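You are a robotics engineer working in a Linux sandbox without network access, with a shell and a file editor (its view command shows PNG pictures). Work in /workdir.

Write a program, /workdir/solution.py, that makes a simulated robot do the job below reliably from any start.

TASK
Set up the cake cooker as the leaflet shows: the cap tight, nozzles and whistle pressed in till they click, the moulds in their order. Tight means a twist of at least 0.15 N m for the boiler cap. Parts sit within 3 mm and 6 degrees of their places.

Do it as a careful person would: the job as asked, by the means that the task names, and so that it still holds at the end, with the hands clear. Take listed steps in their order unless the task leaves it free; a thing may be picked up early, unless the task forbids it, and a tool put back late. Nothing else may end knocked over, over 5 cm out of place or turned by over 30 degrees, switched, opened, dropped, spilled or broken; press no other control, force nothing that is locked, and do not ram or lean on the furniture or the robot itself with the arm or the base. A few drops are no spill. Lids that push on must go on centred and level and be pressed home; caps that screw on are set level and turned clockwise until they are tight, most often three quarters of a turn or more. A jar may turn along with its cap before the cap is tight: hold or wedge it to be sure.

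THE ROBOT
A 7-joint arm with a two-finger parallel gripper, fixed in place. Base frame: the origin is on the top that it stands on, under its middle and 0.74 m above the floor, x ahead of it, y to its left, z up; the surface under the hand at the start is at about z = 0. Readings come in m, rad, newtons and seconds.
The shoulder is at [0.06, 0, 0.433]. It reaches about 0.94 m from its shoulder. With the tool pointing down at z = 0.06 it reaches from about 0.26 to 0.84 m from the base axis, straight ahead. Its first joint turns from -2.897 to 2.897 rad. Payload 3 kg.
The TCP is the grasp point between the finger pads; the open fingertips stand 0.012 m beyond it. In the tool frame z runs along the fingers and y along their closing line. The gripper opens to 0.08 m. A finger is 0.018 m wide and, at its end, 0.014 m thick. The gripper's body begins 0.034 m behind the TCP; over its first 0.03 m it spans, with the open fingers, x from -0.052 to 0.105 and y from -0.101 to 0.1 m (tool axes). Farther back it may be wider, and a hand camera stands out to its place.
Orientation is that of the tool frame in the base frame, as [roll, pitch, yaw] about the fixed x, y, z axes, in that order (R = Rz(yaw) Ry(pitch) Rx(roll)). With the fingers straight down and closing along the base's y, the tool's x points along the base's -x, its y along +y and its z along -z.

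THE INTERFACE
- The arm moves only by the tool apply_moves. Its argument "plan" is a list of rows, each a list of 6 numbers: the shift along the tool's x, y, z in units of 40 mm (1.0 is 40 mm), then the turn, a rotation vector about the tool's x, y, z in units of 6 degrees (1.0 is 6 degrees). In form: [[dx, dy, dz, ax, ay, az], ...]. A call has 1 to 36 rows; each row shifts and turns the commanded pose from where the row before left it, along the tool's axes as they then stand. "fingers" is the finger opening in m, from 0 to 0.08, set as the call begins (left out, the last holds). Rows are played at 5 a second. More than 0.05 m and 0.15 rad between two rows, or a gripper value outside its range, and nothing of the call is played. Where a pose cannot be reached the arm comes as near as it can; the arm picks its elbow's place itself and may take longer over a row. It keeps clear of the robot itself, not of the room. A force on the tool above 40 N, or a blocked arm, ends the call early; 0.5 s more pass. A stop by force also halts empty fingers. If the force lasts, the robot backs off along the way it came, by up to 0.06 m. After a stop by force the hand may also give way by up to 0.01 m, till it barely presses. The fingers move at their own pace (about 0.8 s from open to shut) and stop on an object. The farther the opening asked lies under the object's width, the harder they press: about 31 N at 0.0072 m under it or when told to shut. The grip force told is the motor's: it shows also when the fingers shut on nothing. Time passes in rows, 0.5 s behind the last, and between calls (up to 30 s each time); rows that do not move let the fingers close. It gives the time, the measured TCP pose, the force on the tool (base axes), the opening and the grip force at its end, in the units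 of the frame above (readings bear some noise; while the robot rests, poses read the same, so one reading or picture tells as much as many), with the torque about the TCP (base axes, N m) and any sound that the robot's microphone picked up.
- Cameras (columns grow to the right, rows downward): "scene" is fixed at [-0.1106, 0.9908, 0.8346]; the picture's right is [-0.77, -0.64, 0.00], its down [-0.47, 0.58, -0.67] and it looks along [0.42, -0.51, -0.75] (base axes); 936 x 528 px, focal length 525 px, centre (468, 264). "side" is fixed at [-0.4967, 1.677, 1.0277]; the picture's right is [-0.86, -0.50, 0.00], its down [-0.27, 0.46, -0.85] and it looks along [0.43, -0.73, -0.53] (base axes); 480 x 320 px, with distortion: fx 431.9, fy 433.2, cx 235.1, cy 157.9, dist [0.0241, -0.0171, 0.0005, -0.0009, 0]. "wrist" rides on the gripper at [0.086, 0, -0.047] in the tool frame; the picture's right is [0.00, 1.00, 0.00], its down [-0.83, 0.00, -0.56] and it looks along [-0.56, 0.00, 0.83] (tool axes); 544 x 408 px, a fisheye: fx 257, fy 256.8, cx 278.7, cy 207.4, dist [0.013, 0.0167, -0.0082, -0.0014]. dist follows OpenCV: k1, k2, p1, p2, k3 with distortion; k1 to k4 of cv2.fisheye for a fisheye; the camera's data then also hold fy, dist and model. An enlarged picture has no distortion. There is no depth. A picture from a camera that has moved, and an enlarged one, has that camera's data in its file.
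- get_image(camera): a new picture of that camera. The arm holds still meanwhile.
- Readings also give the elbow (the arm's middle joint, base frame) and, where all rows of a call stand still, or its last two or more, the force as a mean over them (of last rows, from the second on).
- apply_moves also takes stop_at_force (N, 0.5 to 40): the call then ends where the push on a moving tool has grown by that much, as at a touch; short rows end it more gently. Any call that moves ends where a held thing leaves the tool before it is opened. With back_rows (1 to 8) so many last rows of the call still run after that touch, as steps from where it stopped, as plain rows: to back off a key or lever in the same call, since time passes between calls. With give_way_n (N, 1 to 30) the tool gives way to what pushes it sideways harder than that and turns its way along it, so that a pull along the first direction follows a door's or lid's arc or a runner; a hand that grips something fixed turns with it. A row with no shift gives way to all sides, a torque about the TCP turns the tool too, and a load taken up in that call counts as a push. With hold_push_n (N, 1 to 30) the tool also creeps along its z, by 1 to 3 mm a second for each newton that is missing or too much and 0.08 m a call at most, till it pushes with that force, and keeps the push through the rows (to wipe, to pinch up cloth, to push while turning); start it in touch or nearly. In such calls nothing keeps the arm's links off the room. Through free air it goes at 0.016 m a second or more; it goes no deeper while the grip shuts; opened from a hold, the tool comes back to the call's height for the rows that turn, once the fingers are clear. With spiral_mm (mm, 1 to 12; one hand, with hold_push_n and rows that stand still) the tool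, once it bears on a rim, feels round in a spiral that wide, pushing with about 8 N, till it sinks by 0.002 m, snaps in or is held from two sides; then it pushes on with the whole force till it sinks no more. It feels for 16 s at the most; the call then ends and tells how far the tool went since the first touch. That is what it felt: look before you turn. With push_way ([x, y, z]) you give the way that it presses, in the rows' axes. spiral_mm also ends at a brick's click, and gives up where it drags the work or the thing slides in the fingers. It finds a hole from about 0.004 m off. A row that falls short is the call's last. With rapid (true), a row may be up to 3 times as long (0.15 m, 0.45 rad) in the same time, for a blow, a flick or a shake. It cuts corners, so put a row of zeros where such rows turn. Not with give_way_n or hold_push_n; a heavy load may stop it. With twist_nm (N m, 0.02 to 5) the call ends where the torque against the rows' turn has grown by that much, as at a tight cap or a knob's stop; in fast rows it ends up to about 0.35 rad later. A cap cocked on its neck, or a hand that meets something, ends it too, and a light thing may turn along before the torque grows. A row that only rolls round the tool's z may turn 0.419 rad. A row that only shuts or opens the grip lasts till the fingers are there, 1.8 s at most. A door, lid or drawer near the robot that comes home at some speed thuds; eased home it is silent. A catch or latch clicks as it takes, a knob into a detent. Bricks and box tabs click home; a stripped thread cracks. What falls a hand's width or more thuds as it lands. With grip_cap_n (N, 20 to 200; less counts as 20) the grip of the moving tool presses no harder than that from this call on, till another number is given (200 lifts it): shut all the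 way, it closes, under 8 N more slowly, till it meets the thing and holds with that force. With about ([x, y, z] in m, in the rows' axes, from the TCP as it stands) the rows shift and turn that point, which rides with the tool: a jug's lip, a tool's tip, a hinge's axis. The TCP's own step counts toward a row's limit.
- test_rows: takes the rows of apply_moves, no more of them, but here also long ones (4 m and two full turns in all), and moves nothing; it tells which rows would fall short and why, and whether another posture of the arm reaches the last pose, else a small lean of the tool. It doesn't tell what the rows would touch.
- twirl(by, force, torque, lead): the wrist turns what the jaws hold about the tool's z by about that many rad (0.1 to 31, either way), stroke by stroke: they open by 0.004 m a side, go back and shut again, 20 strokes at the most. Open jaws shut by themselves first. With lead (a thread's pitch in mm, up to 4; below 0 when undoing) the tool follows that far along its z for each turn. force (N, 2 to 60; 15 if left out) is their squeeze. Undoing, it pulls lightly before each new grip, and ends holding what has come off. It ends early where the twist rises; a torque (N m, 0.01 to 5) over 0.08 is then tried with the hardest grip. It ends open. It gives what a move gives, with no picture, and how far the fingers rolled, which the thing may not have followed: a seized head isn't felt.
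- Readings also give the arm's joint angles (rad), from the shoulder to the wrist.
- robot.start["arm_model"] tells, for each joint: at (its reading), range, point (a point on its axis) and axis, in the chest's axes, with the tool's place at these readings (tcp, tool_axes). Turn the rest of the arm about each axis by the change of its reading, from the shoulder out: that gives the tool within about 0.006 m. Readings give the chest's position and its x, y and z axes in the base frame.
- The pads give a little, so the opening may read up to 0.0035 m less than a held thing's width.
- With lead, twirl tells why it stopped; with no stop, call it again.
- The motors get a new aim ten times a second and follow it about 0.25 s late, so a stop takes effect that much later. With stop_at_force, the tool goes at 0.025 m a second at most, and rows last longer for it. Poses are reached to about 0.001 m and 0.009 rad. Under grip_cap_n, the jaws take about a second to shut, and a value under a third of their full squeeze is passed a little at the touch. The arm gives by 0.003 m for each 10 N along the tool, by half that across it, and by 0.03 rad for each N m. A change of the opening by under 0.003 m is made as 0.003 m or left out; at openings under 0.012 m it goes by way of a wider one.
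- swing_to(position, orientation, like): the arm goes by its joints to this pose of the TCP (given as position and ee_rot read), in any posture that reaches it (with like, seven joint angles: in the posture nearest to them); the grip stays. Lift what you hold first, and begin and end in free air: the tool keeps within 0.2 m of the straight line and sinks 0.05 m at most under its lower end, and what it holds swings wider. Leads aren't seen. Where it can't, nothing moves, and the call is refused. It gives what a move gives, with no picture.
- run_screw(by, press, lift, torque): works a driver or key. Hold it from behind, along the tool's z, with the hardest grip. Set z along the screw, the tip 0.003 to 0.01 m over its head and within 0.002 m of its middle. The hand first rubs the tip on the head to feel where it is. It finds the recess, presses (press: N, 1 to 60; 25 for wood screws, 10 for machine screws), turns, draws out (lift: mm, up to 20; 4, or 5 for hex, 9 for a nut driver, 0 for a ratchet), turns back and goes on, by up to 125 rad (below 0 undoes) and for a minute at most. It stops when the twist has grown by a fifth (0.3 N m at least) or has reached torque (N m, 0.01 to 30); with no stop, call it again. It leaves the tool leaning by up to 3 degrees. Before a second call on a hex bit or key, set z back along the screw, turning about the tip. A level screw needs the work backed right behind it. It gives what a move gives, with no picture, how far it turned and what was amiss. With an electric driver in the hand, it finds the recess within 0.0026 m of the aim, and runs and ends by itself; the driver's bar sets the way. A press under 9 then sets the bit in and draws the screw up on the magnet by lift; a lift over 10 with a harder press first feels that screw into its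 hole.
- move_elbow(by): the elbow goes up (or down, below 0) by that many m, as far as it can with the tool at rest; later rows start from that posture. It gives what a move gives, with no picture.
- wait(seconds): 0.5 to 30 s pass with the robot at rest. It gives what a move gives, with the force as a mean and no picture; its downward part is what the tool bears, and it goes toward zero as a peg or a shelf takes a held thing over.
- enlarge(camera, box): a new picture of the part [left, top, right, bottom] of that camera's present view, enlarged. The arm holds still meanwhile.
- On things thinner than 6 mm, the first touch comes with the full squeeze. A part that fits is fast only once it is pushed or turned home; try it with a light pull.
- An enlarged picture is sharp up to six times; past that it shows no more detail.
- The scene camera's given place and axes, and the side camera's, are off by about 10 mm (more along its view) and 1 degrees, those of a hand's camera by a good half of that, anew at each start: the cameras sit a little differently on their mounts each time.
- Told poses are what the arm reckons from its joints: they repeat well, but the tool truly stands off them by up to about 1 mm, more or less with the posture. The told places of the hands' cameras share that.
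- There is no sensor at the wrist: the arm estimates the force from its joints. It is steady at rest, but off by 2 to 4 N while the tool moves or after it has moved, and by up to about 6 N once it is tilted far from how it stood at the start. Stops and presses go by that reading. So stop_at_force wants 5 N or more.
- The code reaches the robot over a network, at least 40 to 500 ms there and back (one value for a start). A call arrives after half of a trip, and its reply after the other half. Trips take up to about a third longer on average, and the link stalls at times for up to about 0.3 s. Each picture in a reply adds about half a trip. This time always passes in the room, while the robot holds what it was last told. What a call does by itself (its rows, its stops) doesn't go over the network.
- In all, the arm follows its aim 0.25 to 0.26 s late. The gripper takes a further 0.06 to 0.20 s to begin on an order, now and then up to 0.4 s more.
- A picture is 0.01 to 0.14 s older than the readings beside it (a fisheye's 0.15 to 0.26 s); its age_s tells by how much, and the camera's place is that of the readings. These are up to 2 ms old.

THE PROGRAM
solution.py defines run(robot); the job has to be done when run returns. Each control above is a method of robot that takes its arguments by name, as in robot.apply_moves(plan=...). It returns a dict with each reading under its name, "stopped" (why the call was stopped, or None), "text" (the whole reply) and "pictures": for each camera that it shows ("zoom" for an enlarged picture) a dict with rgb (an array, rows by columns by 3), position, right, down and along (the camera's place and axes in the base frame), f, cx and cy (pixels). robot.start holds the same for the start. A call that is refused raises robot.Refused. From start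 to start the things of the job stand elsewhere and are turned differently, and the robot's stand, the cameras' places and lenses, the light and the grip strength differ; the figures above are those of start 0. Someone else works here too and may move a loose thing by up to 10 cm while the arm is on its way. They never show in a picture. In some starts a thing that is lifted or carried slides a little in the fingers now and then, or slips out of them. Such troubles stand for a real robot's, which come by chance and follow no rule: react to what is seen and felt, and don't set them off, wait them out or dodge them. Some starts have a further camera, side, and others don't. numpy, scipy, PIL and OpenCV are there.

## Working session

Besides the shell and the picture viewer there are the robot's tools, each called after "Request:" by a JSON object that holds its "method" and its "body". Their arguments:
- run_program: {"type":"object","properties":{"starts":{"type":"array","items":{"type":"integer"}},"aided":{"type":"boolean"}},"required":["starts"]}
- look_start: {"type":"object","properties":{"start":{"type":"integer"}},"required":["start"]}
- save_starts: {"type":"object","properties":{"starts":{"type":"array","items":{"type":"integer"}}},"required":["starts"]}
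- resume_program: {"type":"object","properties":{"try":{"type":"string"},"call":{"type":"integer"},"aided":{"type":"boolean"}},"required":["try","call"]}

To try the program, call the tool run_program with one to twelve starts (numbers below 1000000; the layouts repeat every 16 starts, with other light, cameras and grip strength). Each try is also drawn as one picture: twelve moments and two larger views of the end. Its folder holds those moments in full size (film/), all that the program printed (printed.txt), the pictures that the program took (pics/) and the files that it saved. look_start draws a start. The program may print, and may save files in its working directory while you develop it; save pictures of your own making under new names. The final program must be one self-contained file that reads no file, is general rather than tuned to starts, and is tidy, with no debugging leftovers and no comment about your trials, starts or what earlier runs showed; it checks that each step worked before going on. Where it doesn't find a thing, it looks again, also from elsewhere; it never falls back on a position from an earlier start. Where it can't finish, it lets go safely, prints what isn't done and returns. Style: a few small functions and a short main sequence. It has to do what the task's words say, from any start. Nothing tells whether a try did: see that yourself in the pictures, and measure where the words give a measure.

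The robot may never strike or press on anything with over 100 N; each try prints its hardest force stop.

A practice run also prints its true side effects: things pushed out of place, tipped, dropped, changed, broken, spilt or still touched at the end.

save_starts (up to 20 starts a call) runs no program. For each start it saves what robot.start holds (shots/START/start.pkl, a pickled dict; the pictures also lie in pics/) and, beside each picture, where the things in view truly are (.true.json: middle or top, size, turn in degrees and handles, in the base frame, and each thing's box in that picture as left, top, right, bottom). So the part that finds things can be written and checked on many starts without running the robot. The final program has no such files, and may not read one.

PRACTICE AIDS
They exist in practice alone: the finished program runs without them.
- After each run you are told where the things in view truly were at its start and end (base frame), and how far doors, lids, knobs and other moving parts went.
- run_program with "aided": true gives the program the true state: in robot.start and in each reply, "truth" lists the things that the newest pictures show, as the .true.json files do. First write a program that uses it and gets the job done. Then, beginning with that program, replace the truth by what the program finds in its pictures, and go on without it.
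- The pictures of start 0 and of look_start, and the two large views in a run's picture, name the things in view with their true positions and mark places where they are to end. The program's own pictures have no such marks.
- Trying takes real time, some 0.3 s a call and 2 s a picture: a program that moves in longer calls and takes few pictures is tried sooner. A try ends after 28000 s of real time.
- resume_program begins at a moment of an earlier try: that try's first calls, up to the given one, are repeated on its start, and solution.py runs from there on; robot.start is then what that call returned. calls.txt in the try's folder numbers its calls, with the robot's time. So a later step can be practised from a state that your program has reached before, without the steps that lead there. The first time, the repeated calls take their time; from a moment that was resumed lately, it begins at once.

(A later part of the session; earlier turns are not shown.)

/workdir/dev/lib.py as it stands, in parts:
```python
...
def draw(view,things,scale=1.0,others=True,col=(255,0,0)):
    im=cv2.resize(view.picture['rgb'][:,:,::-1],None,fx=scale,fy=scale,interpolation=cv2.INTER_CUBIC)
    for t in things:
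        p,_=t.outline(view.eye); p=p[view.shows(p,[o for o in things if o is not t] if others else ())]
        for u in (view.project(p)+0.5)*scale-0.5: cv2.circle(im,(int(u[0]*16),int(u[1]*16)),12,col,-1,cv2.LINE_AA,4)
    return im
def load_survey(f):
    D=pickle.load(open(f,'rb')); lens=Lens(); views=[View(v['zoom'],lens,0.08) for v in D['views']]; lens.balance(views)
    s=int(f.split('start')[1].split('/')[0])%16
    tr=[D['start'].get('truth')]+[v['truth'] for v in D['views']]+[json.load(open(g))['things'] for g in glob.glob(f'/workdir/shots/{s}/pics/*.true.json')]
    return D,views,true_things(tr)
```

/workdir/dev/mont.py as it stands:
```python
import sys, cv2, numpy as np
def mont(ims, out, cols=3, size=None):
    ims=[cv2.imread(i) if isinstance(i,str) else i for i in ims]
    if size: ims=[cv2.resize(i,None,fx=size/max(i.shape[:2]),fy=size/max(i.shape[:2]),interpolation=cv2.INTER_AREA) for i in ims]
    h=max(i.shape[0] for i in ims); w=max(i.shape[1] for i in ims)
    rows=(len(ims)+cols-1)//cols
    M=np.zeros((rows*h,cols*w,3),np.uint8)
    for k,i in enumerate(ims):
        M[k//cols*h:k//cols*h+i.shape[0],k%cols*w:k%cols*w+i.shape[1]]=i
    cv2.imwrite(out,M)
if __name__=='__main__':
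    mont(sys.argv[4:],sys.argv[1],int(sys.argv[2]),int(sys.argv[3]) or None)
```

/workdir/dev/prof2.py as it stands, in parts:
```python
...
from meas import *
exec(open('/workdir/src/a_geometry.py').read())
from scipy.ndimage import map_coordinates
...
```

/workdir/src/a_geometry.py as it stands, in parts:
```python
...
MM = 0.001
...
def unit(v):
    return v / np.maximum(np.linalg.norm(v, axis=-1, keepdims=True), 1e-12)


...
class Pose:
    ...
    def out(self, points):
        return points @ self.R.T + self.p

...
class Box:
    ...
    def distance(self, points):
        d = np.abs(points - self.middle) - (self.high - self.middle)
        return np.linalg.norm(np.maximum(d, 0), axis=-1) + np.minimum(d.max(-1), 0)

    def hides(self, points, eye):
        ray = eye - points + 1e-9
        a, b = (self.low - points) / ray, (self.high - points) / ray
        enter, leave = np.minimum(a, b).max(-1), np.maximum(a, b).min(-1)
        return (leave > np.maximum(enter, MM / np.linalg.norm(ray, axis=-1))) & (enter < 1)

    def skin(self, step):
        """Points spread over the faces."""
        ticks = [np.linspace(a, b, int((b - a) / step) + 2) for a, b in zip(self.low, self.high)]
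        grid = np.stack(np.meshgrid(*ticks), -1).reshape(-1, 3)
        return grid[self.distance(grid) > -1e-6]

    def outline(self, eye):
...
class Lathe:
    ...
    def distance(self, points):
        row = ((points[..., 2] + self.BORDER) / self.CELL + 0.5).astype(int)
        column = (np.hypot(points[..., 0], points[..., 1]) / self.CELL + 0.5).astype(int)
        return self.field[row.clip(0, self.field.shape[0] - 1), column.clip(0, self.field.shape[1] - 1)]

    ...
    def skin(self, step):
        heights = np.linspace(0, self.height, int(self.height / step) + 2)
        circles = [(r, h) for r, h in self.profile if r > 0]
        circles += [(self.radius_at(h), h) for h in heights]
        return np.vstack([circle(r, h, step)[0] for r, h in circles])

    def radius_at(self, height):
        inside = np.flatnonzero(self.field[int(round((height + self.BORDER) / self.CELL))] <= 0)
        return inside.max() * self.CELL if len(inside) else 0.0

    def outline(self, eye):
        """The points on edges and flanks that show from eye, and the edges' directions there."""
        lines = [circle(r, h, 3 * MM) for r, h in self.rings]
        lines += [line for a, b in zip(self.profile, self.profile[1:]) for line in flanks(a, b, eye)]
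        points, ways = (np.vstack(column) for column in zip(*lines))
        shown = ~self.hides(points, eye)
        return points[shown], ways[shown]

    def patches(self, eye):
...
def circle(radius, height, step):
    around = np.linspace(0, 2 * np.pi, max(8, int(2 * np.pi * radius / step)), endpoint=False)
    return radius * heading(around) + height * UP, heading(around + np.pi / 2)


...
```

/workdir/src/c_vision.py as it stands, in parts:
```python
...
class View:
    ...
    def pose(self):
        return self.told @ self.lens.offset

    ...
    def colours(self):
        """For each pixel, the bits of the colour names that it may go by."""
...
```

```bash
cd /workdir; grep -v '^   TEXT' runs/007_start0/printed.txt | sed -e "s/\"joints allow[^]]*\],\?//; s/'stops so far[^N]*N'//; s/; the commanded pose now lies on the row's line, as far along as the tool got//g; s/'stopped in row.*//" | cut -c1-260
```

```text
at t 5.0 p [0.1916, 0.5964, 0.0511] rot [3.14, 0.0, 3.138] F [-0.7, -0.9, 0.1] T [0.41, -0.06, -0.07] w 0.0499 0.0 stop stopped in row 4: the force on the tool passed its limit at 40 N (the readings are from after the stop); the commanded pose is now the measu
shut t 6.6 p [0.1916, 0.5963, 0.0513] rot [3.14, 0.0, 3.138] F [-0.7, -1.1, 1.0] T [0.34, -0.04, -0.08] w 0.0 24.1 stop None {'mean force': [-0.67, -0.97, 0.81],  }
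lifted t 8.7 p [0.1922, 0.5973, 0.2493] rot [3.14, 0.0, 3.138] F [-1.3, -1.4, 1.5] T [0.39, -0.07, -0.1] w 0.0 24.7 stop None {'mean force': [-1.29, -1.21, 1.9],  }
over t 13.3 p [0.2379, 0.4848, 0.1325] rot [-3.14, 0.0, -3.136] F [-0.2, 0.2, 1.0] T [0.07, 0.06, -0.06] w 0.0 24.3 stop None {'mean force': [-0.07, 0.24, 0.75],  }
touch t 16.3 p [0.2382, 0.4852, 0.1114] rot [-3.14, 0.0, -3.138] F [-0.5, -1.4, 3.0] T [0.16, -0.02, -0.01] w 0.0 24.2 stop None { }
still t 17.5 p [0.2382, 0.4852, 0.1114] rot [3.141, 0.0, -3.138] F [-0.6, -1.4, 3.1] T [0.18, -0.02, -0.01] w 0.0 24.4 stop None {'mean force': [-0.57, -1.52, 3.11],  }
push t 20.1 p [0.2382, 0.4852, 0.1114] rot [3.141, 0.0, -3.138] F [-4.1, -11.2, 26.1] T [0.04, 0.02, 0.01] w 0.0 24.2 stop None {'mean force': [-3.76, -10.29, 23.83],  }
still t 21.3 p [0.2382, 0.4853, 0.1114] rot [3.141, 0.0, -3.138] F [-4.0, -11.0, 25.9] T [0.03, 0.02, 0.0] w 0.0 24.2 stop None {'mean force': [-4.0, -10.94, 25.86],  }
back2mm t 22.3 p [0.2381, 0.4854, 0.1114] rot [-3.14, 0.0, -3.138] F [-0.3, -0.4, 1.4] T [0.24, -0.05, -0.01] w 0.0 0.1 stop stopped in row 2: the force on the tool passed its limit at 40 N (the readings are from after the stop); the commanded pose is now the 
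open t 23.7 p [0.2381, 0.4851, 0.1115] rot [-3.14, 0.0, -3.138] F [-0.9, -1.3, 0.2] T [0.18, -0.11, -0.01] w 0.0447 0.2 stop None {'mean force': [-0.74, -1.4, 0.61],  }
up t 25.3 p [0.2385, 0.4851, 0.2316] rot [-3.14, 0.0, -3.136] F [-1.0, 0.7, 0.5] T [0.11, 0.03, -0.15] w 0.0447 0.0 stop None { }
at t 32.5 p [0.3805, 0.1206, 0.0557] rot [-3.142, -0.002, -3.135] F [-0.1, -0.9, 1.8] T [0.2, 0.13, -0.14] w 0.0697 0.0 stop None {'mean force': [-0.13, -0.83, 1.96],  }
shut t 34.4 p [0.3806, 0.1206, 0.0558] rot [-3.142, -0.002, -3.135] F [0.6, -1.3, 3.1] T [0.31, 0.1, -0.19] w 0.0398 30.8 stop None {'mean force': [-0.15, -1.0, 2.17],  }
lifted t 37.0 p [0.3784, 0.1202, 0.2492] rot [-3.138, 0.002, -3.14] F [0.0, -0.1, 0.1] T [0.08, -0.11, -0.03] w 0.0398 30.8 stop None {'mean force': [-0.64, -0.23, 0.45],  }
over t 43.4 p [0.2374, 0.4845, 0.1734] rot [-3.14, 0.0, 3.138] F [0.0, -0.5, 0.6] T [0.08, 0.07, -0.1] w 0.0398 31.3 stop None {'mean force': [0.01, -0.28, 0.19],  }
touch t 46.8 p [0.2374, 0.4844, 0.1465] rot [-3.14, 0.0, 3.138] F [-0.5, -0.5, 0.9] T [0.2, 0.01, -0.11] w 0.0398 30.8 stop None { }
still t 48.0 p [0.2374, 0.4845, 0.1469] rot [-3.14, 0.0, 3.138] F [-0.6, -0.5, 0.8] T [0.19, 0.01, -0.11] w 0.0398 30.9 stop None {'mean force': [-0.59, -0.5, 0.78],  }
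open t 49.3 p [0.2374, 0.4845, 0.1469] rot [-3.14, 0.0, 3.138] F [-0.6, -0.5, 1.4] T [0.19, 0.02, -0.12] w 0.0546 0.0 stop None {'mean force': [-0.57, -0.54, 1.2],  }
up t 51.0 p [0.2377, 0.4846, 0.2672] rot [-3.14, 0.0, 3.138] F [0.2, -1.5, 0.5] T [0.32, 0.14, -0.15] w 0.0546 0.1 stop None { }
at t 55.9 p [0.2501, 0.2002, 0.2477] rot [3.138, 0.002, 2.62] F [0.0, -0.5, 1.0] T [0.2, -0.03, -0.16] w 0.0398 0.0 stop None {'out of reach, approached as far as the arm can': "row 1 (row 1: the arm would meet the robot's body; short by 0.014 m and 0.0 rad)",
shut t 57.3 p [0.2501, 0.2002, 0.2477] rot [3.138, 0.002, 2.62] F [0.0, -0.4, 1.1] T [0.18, -0.04, -0.17] w 0.0 24.1 stop None {'mean force': [0.01, -0.41, 1.02],  }
lifted t 58.6 p [0.25, 0.2002, 0.2496] rot [3.138, 0.002, 2.62] F [0.5, -0.7, 0.2] T [0.28, 0.04, -0.21] w 0.0 24.2 stop None {'mean force': [0.45, -0.7, 0.19],  }
over t 64.1 p [0.238, 0.4847, 0.2131] rot [-3.14, 0.003, 3.14] F [-1.5, -1.0, 0.5] T [0.2, -0.19, -0.13] w 0.0 24.3 stop None {'mean force': [-1.3, -0.9, 0.23],  }
touch t 67.6 p [0.2382, 0.4852, 0.187] rot [-3.14, 0.003, 3.14] F [0.3, -0.8, 1.1] T [0.16, 0.01, -0.01] w 0.0 23.9 stop None { }
still t 68.8 p [0.2382, 0.4853, 0.1872] rot [-3.14, 0.003, 3.14] F [0.3, -0.7, 1.1] T [0.15, 0.02, -0.02] w 0.0 24.5 stop None {'mean force': [0.32, -0.79, 1.14],  }
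open t 70.2 p [0.2382, 0.4852, 0.1871] rot [-3.14, 0.004, -3.135] F [0.3, -0.6, 1.2] T [0.15, 0.01, -0.01] w 0.04 0.0 stop None {'mean force': [0.34, -0.6, 1.16],  }
up t 71.8 p [0.2383, 0.4839, 0.3074] rot [-3.14, 0.004, -3.135] F [-0.7, -0.2, 0.8] T [0.11, -0.15, -0.14] w 0.04 0.1 stop None { }
at t 78.0 p [0.2773, 0.7305, 0.083] rot [3.142, 0.002, -2.793] F [-1.0, 0.0, 2.4] T [0.19, -0.2, 0.1] w 0.0499 0.1 stop None {'mean force': [-1.14, -0.01, 2.13],  }
shut t 79.4 p [0.2773, 0.7306, 0.0828] rot [-3.138, -0.006, -2.791] F [-0.7, 0.0, 1.9] T [0.08, -0.16, 0.1] w 0.0252 31.3 stop None {'mean force': [-0.74, -0.09, 2.0],  }
lifted t 81.4 p [0.2785, 0.7304, 0.2505] rot [-3.14, -0.006, -2.791] F [-0.2, -0.4, 0.8] T [0.17, 0.0, -0.14] w 0.0252 31.3 stop None {'mean force': [-0.27, -0.82, 1.04],  }
over t 89.3 p [0.3156, 0.4153, 0.178] rot [-3.14, 0.003, -0.004] F [-0.7, -0.3, 0.1] T [0.05, -0.01, -0.09] w 0.0252 31.3 stop None {'mean force': [-0.59, -0.29, -0.2],  }
touch t 92.4 p [0.3163, 0.4152, 0.1587] rot [-3.14, 0.0, -0.003] F [-0.8, -0.4, 1.7] T [0.26, 0.04, -0.01] w 0.0252 30.4 stop stopped in row 12: the force on the tool changed by as much as was asked { , 
still t 93.8 p [0.3163, 0.4152, 0.1587] rot [-3.14, 0.0, -0.003] F [-0.8, -0.6, 1.5] T [0.26, 0.01, -0.03] w 0.0252 30.9 stop None {'mean force': [-0.77, -0.51, 1.5],  }
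open t 95.0 p [0.3163, 0.4152, 0.1587] rot [-3.14, 0.0, -0.003] F [-0.8, -0.7, 1.2] T [0.24, 0.04, -0.02] w 0.04 0.0 stop None {'mean force': [-0.78, -0.64, 1.22],  }
up t 96.6 p [0.3158, 0.4151, 0.2788] rot [-3.14, 0.0, -0.003] F [-0.6, -0.3, 0.6] T [0.2, -0.07, -0.16] w 0.04 0.0 stop None { }
at t 105.8 p [0.1734, 0.7473, 0.0372] rot [3.138, 0.005, 3.135] F [-1.0, -0.5, 0.7] T [0.16, -0.02, -0.2] w 0.0502 0.1 stop None {'mean force': [-1.03, -0.48, 0.73],  }
shut t 107.0 p [0.1734, 0.7473, 0.0372] rot [3.138, 0.005, 3.135] F [-1.1, -0.5, 0.8] T [0.19, -0.02, -0.19] w 0.0273 31.4 stop None {'mean force': [-1.06, -0.5, 0.77],  }
lifted t 109.2 p [0.1729, 0.7471, 0.2508] rot [3.138, 0.005, 3.135] F [-0.4, 0.1, 1.1] T [-0.01, -0.02, -0.04] w 0.0273 31.0 stop None {'mean force': [-0.28, -0.35, 1.26],  }
over t 115.8 p [0.2392, 0.3349, 0.1315] rot [3.14, 0.002, -3.138] F [-0.5, -0.3, 0.9] T [0.18, -0.11, -0.04] w 0.0273 31.0 stop None {'mean force': [-0.34, -0.17, 0.58],  }
touch t 118.0 p [0.2394, 0.3352, 0.1227] rot [3.14, 0.0, 3.137] F [-0.4, 0.0, 0.7] T [0.08, 0.03, 0.05] w 0.0273 31.1 stop stopped in row 7: the force on the tool changed by as much as was asked { , 
still t 119.2 p [0.2394, 0.3352, 0.1227] rot [3.14, 0.0, 3.137] F [-0.1, 0.1, -0.6] T [0.08, 0.03, 0.08] w 0.0273 30.8 stop None {'mean force': [-0.09, 0.28, -0.41],  }
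touch t 121.8 p [0.2385, 0.3352, 0.1146] rot [3.138, 0.004, 3.142] F [-0.6, -0.5, 0.7] T [0.17, -0.03, 0.18] w 0.0273 30.5 stop stopped in row 10: the force on the tool changed by as much as was asked { 'heard': 'snap', , 
still t 123.0 p [0.2385, 0.3352, 0.1146] rot [3.138, 0.004, 3.142] F [-1.5, -0.4, 0.3] T [0.14, -0.03, 0.17] w 0.0273 31.3 stop None {'mean force': [-1.2, -0.41, 0.38],  }
open t 124.4 p [0.2389, 0.3344, 0.1147] rot [3.138, 0.004, 3.142] F [0.0, -0.4, 0.3] T [0.22, -0.01, 0.09] w 0.0452 0.1 stop None {'mean force': [-0.5, -0.21, 0.3],  }
up t 126.1 p [0.2401, 0.335, 0.2343] rot [3.138, 0.004, 3.142] F [-1.2, -0.3, 0.2] T [0.23, -0.1, 0.01] w 0.0452 0.0 stop None { }
```

View /workdir/runs/007_start0/film.png

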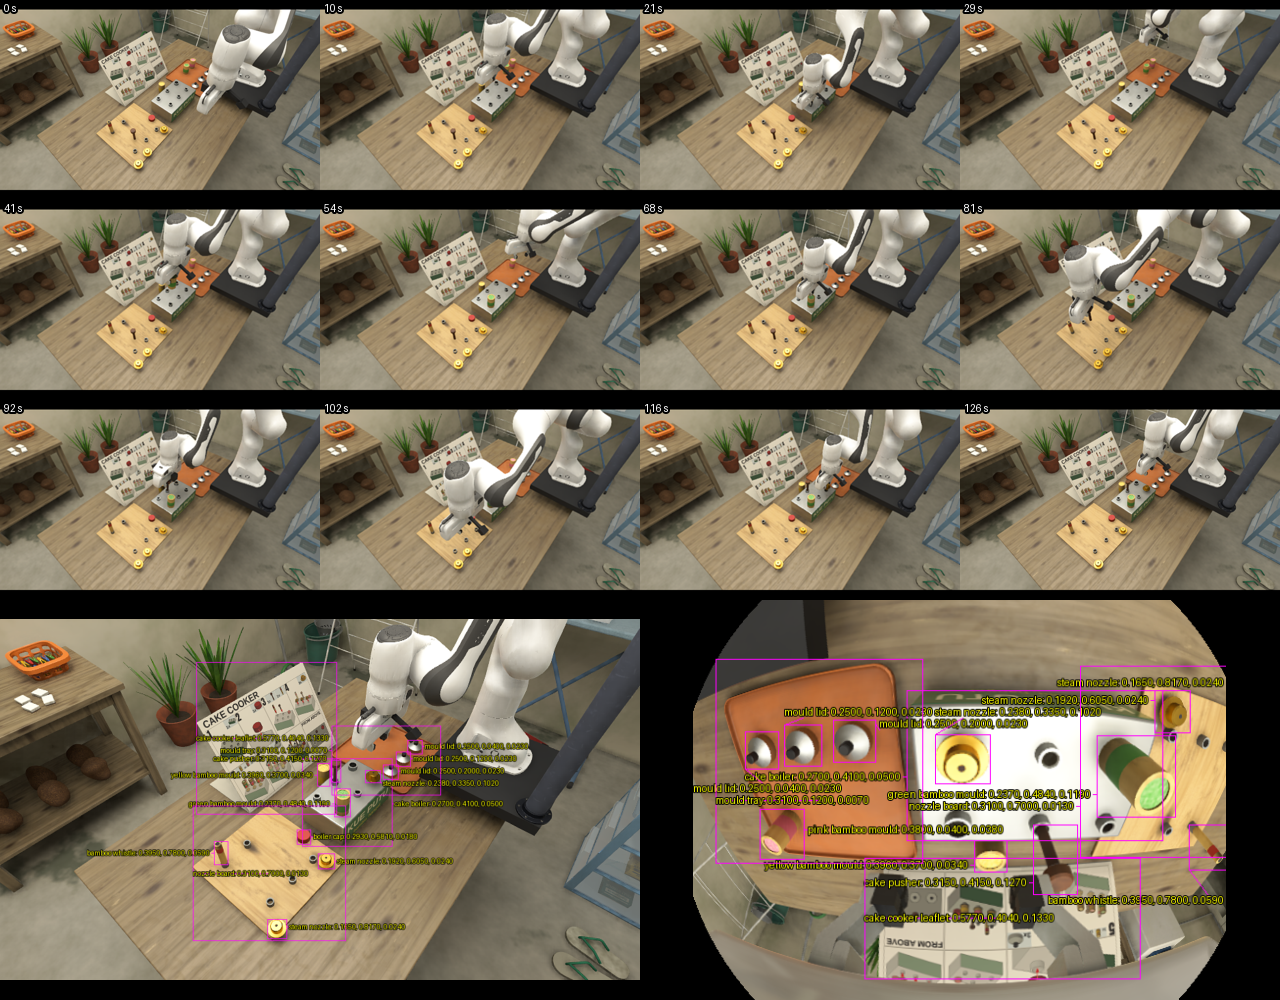

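```bash
cd /workdir
python3 - <<'E'
import re
s=open('/workdir/src/a_geometry.py').read()
s=s.replace('''        """Points spread over the faces."""
        ticks = [np.linspace(a, b, int((b - a) / step) + 2) for a, b in zip(self.low, self.high)]
        grid = np.stack(np.meshgrid(*ticks), -1).reshape(-1, 3)
        return grid[self.distance(grid) > -1e-6]
''','''        """Points spread over the faces."""
        ticks = [np.linspace(a, b, int((b - a) / step) + 2) for a, b in zip(self.low, self.high)]
        faces = [[t[[0, -1]] if i == across else t for i, t in enumerate(ticks)] for across in range(3)]
        return np.vstack([np.stack(np.meshgrid(*face), -1).reshape(-1, 3) for face in faces])
''')
s=s.replace('''        heights = np.linspace(0, self.height, int(self.height / step) + 2)
        circles = [(r, h) for r, h in self.profile if r > 0]
        circles += [(self.radius_at(h), h) for h in heights]
        return np.vstack([circle(r, h, step)[0] for r, h in circles])

    def radius_at(self, height):
        inside = np.flatnonzero(self.field[int(round((height + self.BORDER) / self.CELL))] <= 0)
        return inside.max() * self.CELL if len(inside) else 0.0
''','''        stretches = [np.linspace(a, b, int(np.linalg.norm(b - a) / step) + 2)
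                     for a, b in zip(self.profile, self.profile[1:])]
        return np.vstack([circle(r, h, step)[0] for r, h in np.vstack(stretches)])
''')
s=s.replace('''        shown = ~self.hides(points, eye)
        return points[shown], colours[shown]
''','''        facing = self.distance(points + 2 * MM * unit(eye - points)) - self.distance(points) > 0.7 * MM
        shown = facing & ~self.hides(points, eye)
        return points[shown], colours[shown]
''')
s=s.replace('''    def hides(self, points, eye):
        ray = unit(eye - points)
        near =''','''    def skin(self, step):
        return self.pose.out(self.shape.skin(step))

    def hides(self, points, eye):
        ray = unit(eye - points)
        near =''')
s=s.replace('''    def hides(self, points, eye):
        return np.any(''','''    def skin(self, step):
        return np.vstack([m.skin(step) for m in self.members])

    def hides(self, points, eye):
        return np.any(''')
open('/workdir/src/a_geometry.py','w').write(s)
E
cat > dev/v2.py <<'E'
exec(open('/workdir/dev/lib.py').read())
import sys
ims=[]
for s in (18,23,25,36):
    D,views,T=load_survey(f'/workdir/runs/006_start{s}/survey.pkl')
    for v in views[1:]: ims.append(draw(v,[t for t in T if t.kind in('leaflet','board','tray','boiler')]))
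mont(ims,'/workdir/dev/m.png',4,450)
for s in range(16):
    d=pickle.load(open(f'/workdir/shots/{s}/start.pkl','rb')); print(s,d['position'],d['ee_rot'],d['chest position'],np.round(d['arm_model']['point'][0],3),np.round(d['arm_model']['point'][1],3),list(d['pictures']))
E
python3 dev/v2.py
```

```text
0 [0.0087, 0.5401, 0.3271] [3.141, 0.0, -3.142] [0.0001, -0.0001, 0.4329] [0.06 0.   0.  ] [0.06 0.   0.  ] ['scene', 'wrist', 'side']
1 [0.1513, 0.4764, 0.2932] [3.141, 0.0, 3.14] [0.0002, -0.0, 0.433] [0.06 0.   0.  ] [0.06 0.   0.  ] ['scene', 'wrist', 'side']
2 [0.0557, 0.5071, 0.3551] [3.142, 0.0, 3.141] [0.0, -0.0, 0.4329] [0.06 0.   0.  ] [0.06 0.   0.  ] ['scene', 'wrist', 'side']
3 [0.5081, 0.0979, 0.3764] [3.142, -0.002, -3.142] [-0.0002, -0.0001, 0.4329] [0.06 0.   0.  ] [0.06 0.   0.  ] ['scene', 'wrist', 'side']
4 [0.402, 0.3587, 0.3699] [3.14, 0.0, 3.14] [0.0001, -0.0002, 0.4328] [0.06 0.   0.  ] [0.06 0.   0.  ] ['scene', 'wrist', 'side']
5 [0.1322, 0.3533, 0.3795] [-3.142, 0.0, 3.14] [-0.0, 0.0001, 0.4331] [0.06 0.   0.  ] [0.06 0.   0.  ] ['scene', 'wrist', 'side']
6 [0.2771, 0.3982, 0.2958] [-3.141, 0.0, -3.141] [-0.0, -0.0, 0.4329] [0.06 0.   0.  ] [0.06 0.   0.  ] ['scene', 'wrist', 'side']
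7 [0.4218, 0.1294, 0.3209] [-3.142, 0.0, 3.14] [-0.0, 0.0, 0.4329] [0.06 0.   0.  ] [0.06 0.   0.  ] ['scene', 'wrist', 'side']
8 [0.4281, 0.0239, 0.3777] [3.142, 0.0, 3.138] [0.0, -0.0001, 0.4328] [0.06 0.   0.  ] [0.06 0.   0.  ] ['scene', 'wrist', 'side']
9 [0.4309, 0.0439, 0.367] [3.141, 0.0, -3.142] [0.0001, 0.0001, 0.4331] [0.06 0.   0.  ] [0.06 0.   0.  ] ['scene', 'wrist', 'side']
10 [0.3858, 0.2937, 0.3534] [3.142, -0.002, 3.14] [0.0001, 0.0, 0.433] [0.06 0.   0.  ] [0.06 0.   0.  ] ['scene', 'wrist', 'side']
11 [0.4689, 0.3052, 0.2946] [3.141, -0.002, 3.14] [0.0001, -0.0001, 0.4332] [0.06 0.   0.  ] [0.06 0.   0.  ] ['scene', 'wrist', 'side']
12 [0.4349, -0.0964, 0.344] [3.142, 0.0, 3.141] [0.0002, -0.0, 0.4329] [0.06 0.   0.  ] [0.06 0.   0.  ] ['scene', 'wrist', 'side']
13 [0.4445, 0.123, 0.359] [3.14, 0.0, 3.136] [-0.0001, 0.0001, 0.433] [0.06 0.   0.  ] [0.06 0.   0.  ] ['scene', 'wrist', 'side']
14 [0.3082, 0.4627, 0.3471] [3.141, 0.0, -3.14] [0.0001, -0.0001, 0.433] [0.06 0.   0.  ] [0.06 0.   0.  ] ['scene', 'wrist', 'side']
15 [0.1577, 0.3941, 0.339] [-3.141, 0.0, 3.142] [0.0001, 0.0, 0.433] [0.06 0.   0.  ] [0.06 0.   0.  ] ['scene', 'wrist', 'side']
```

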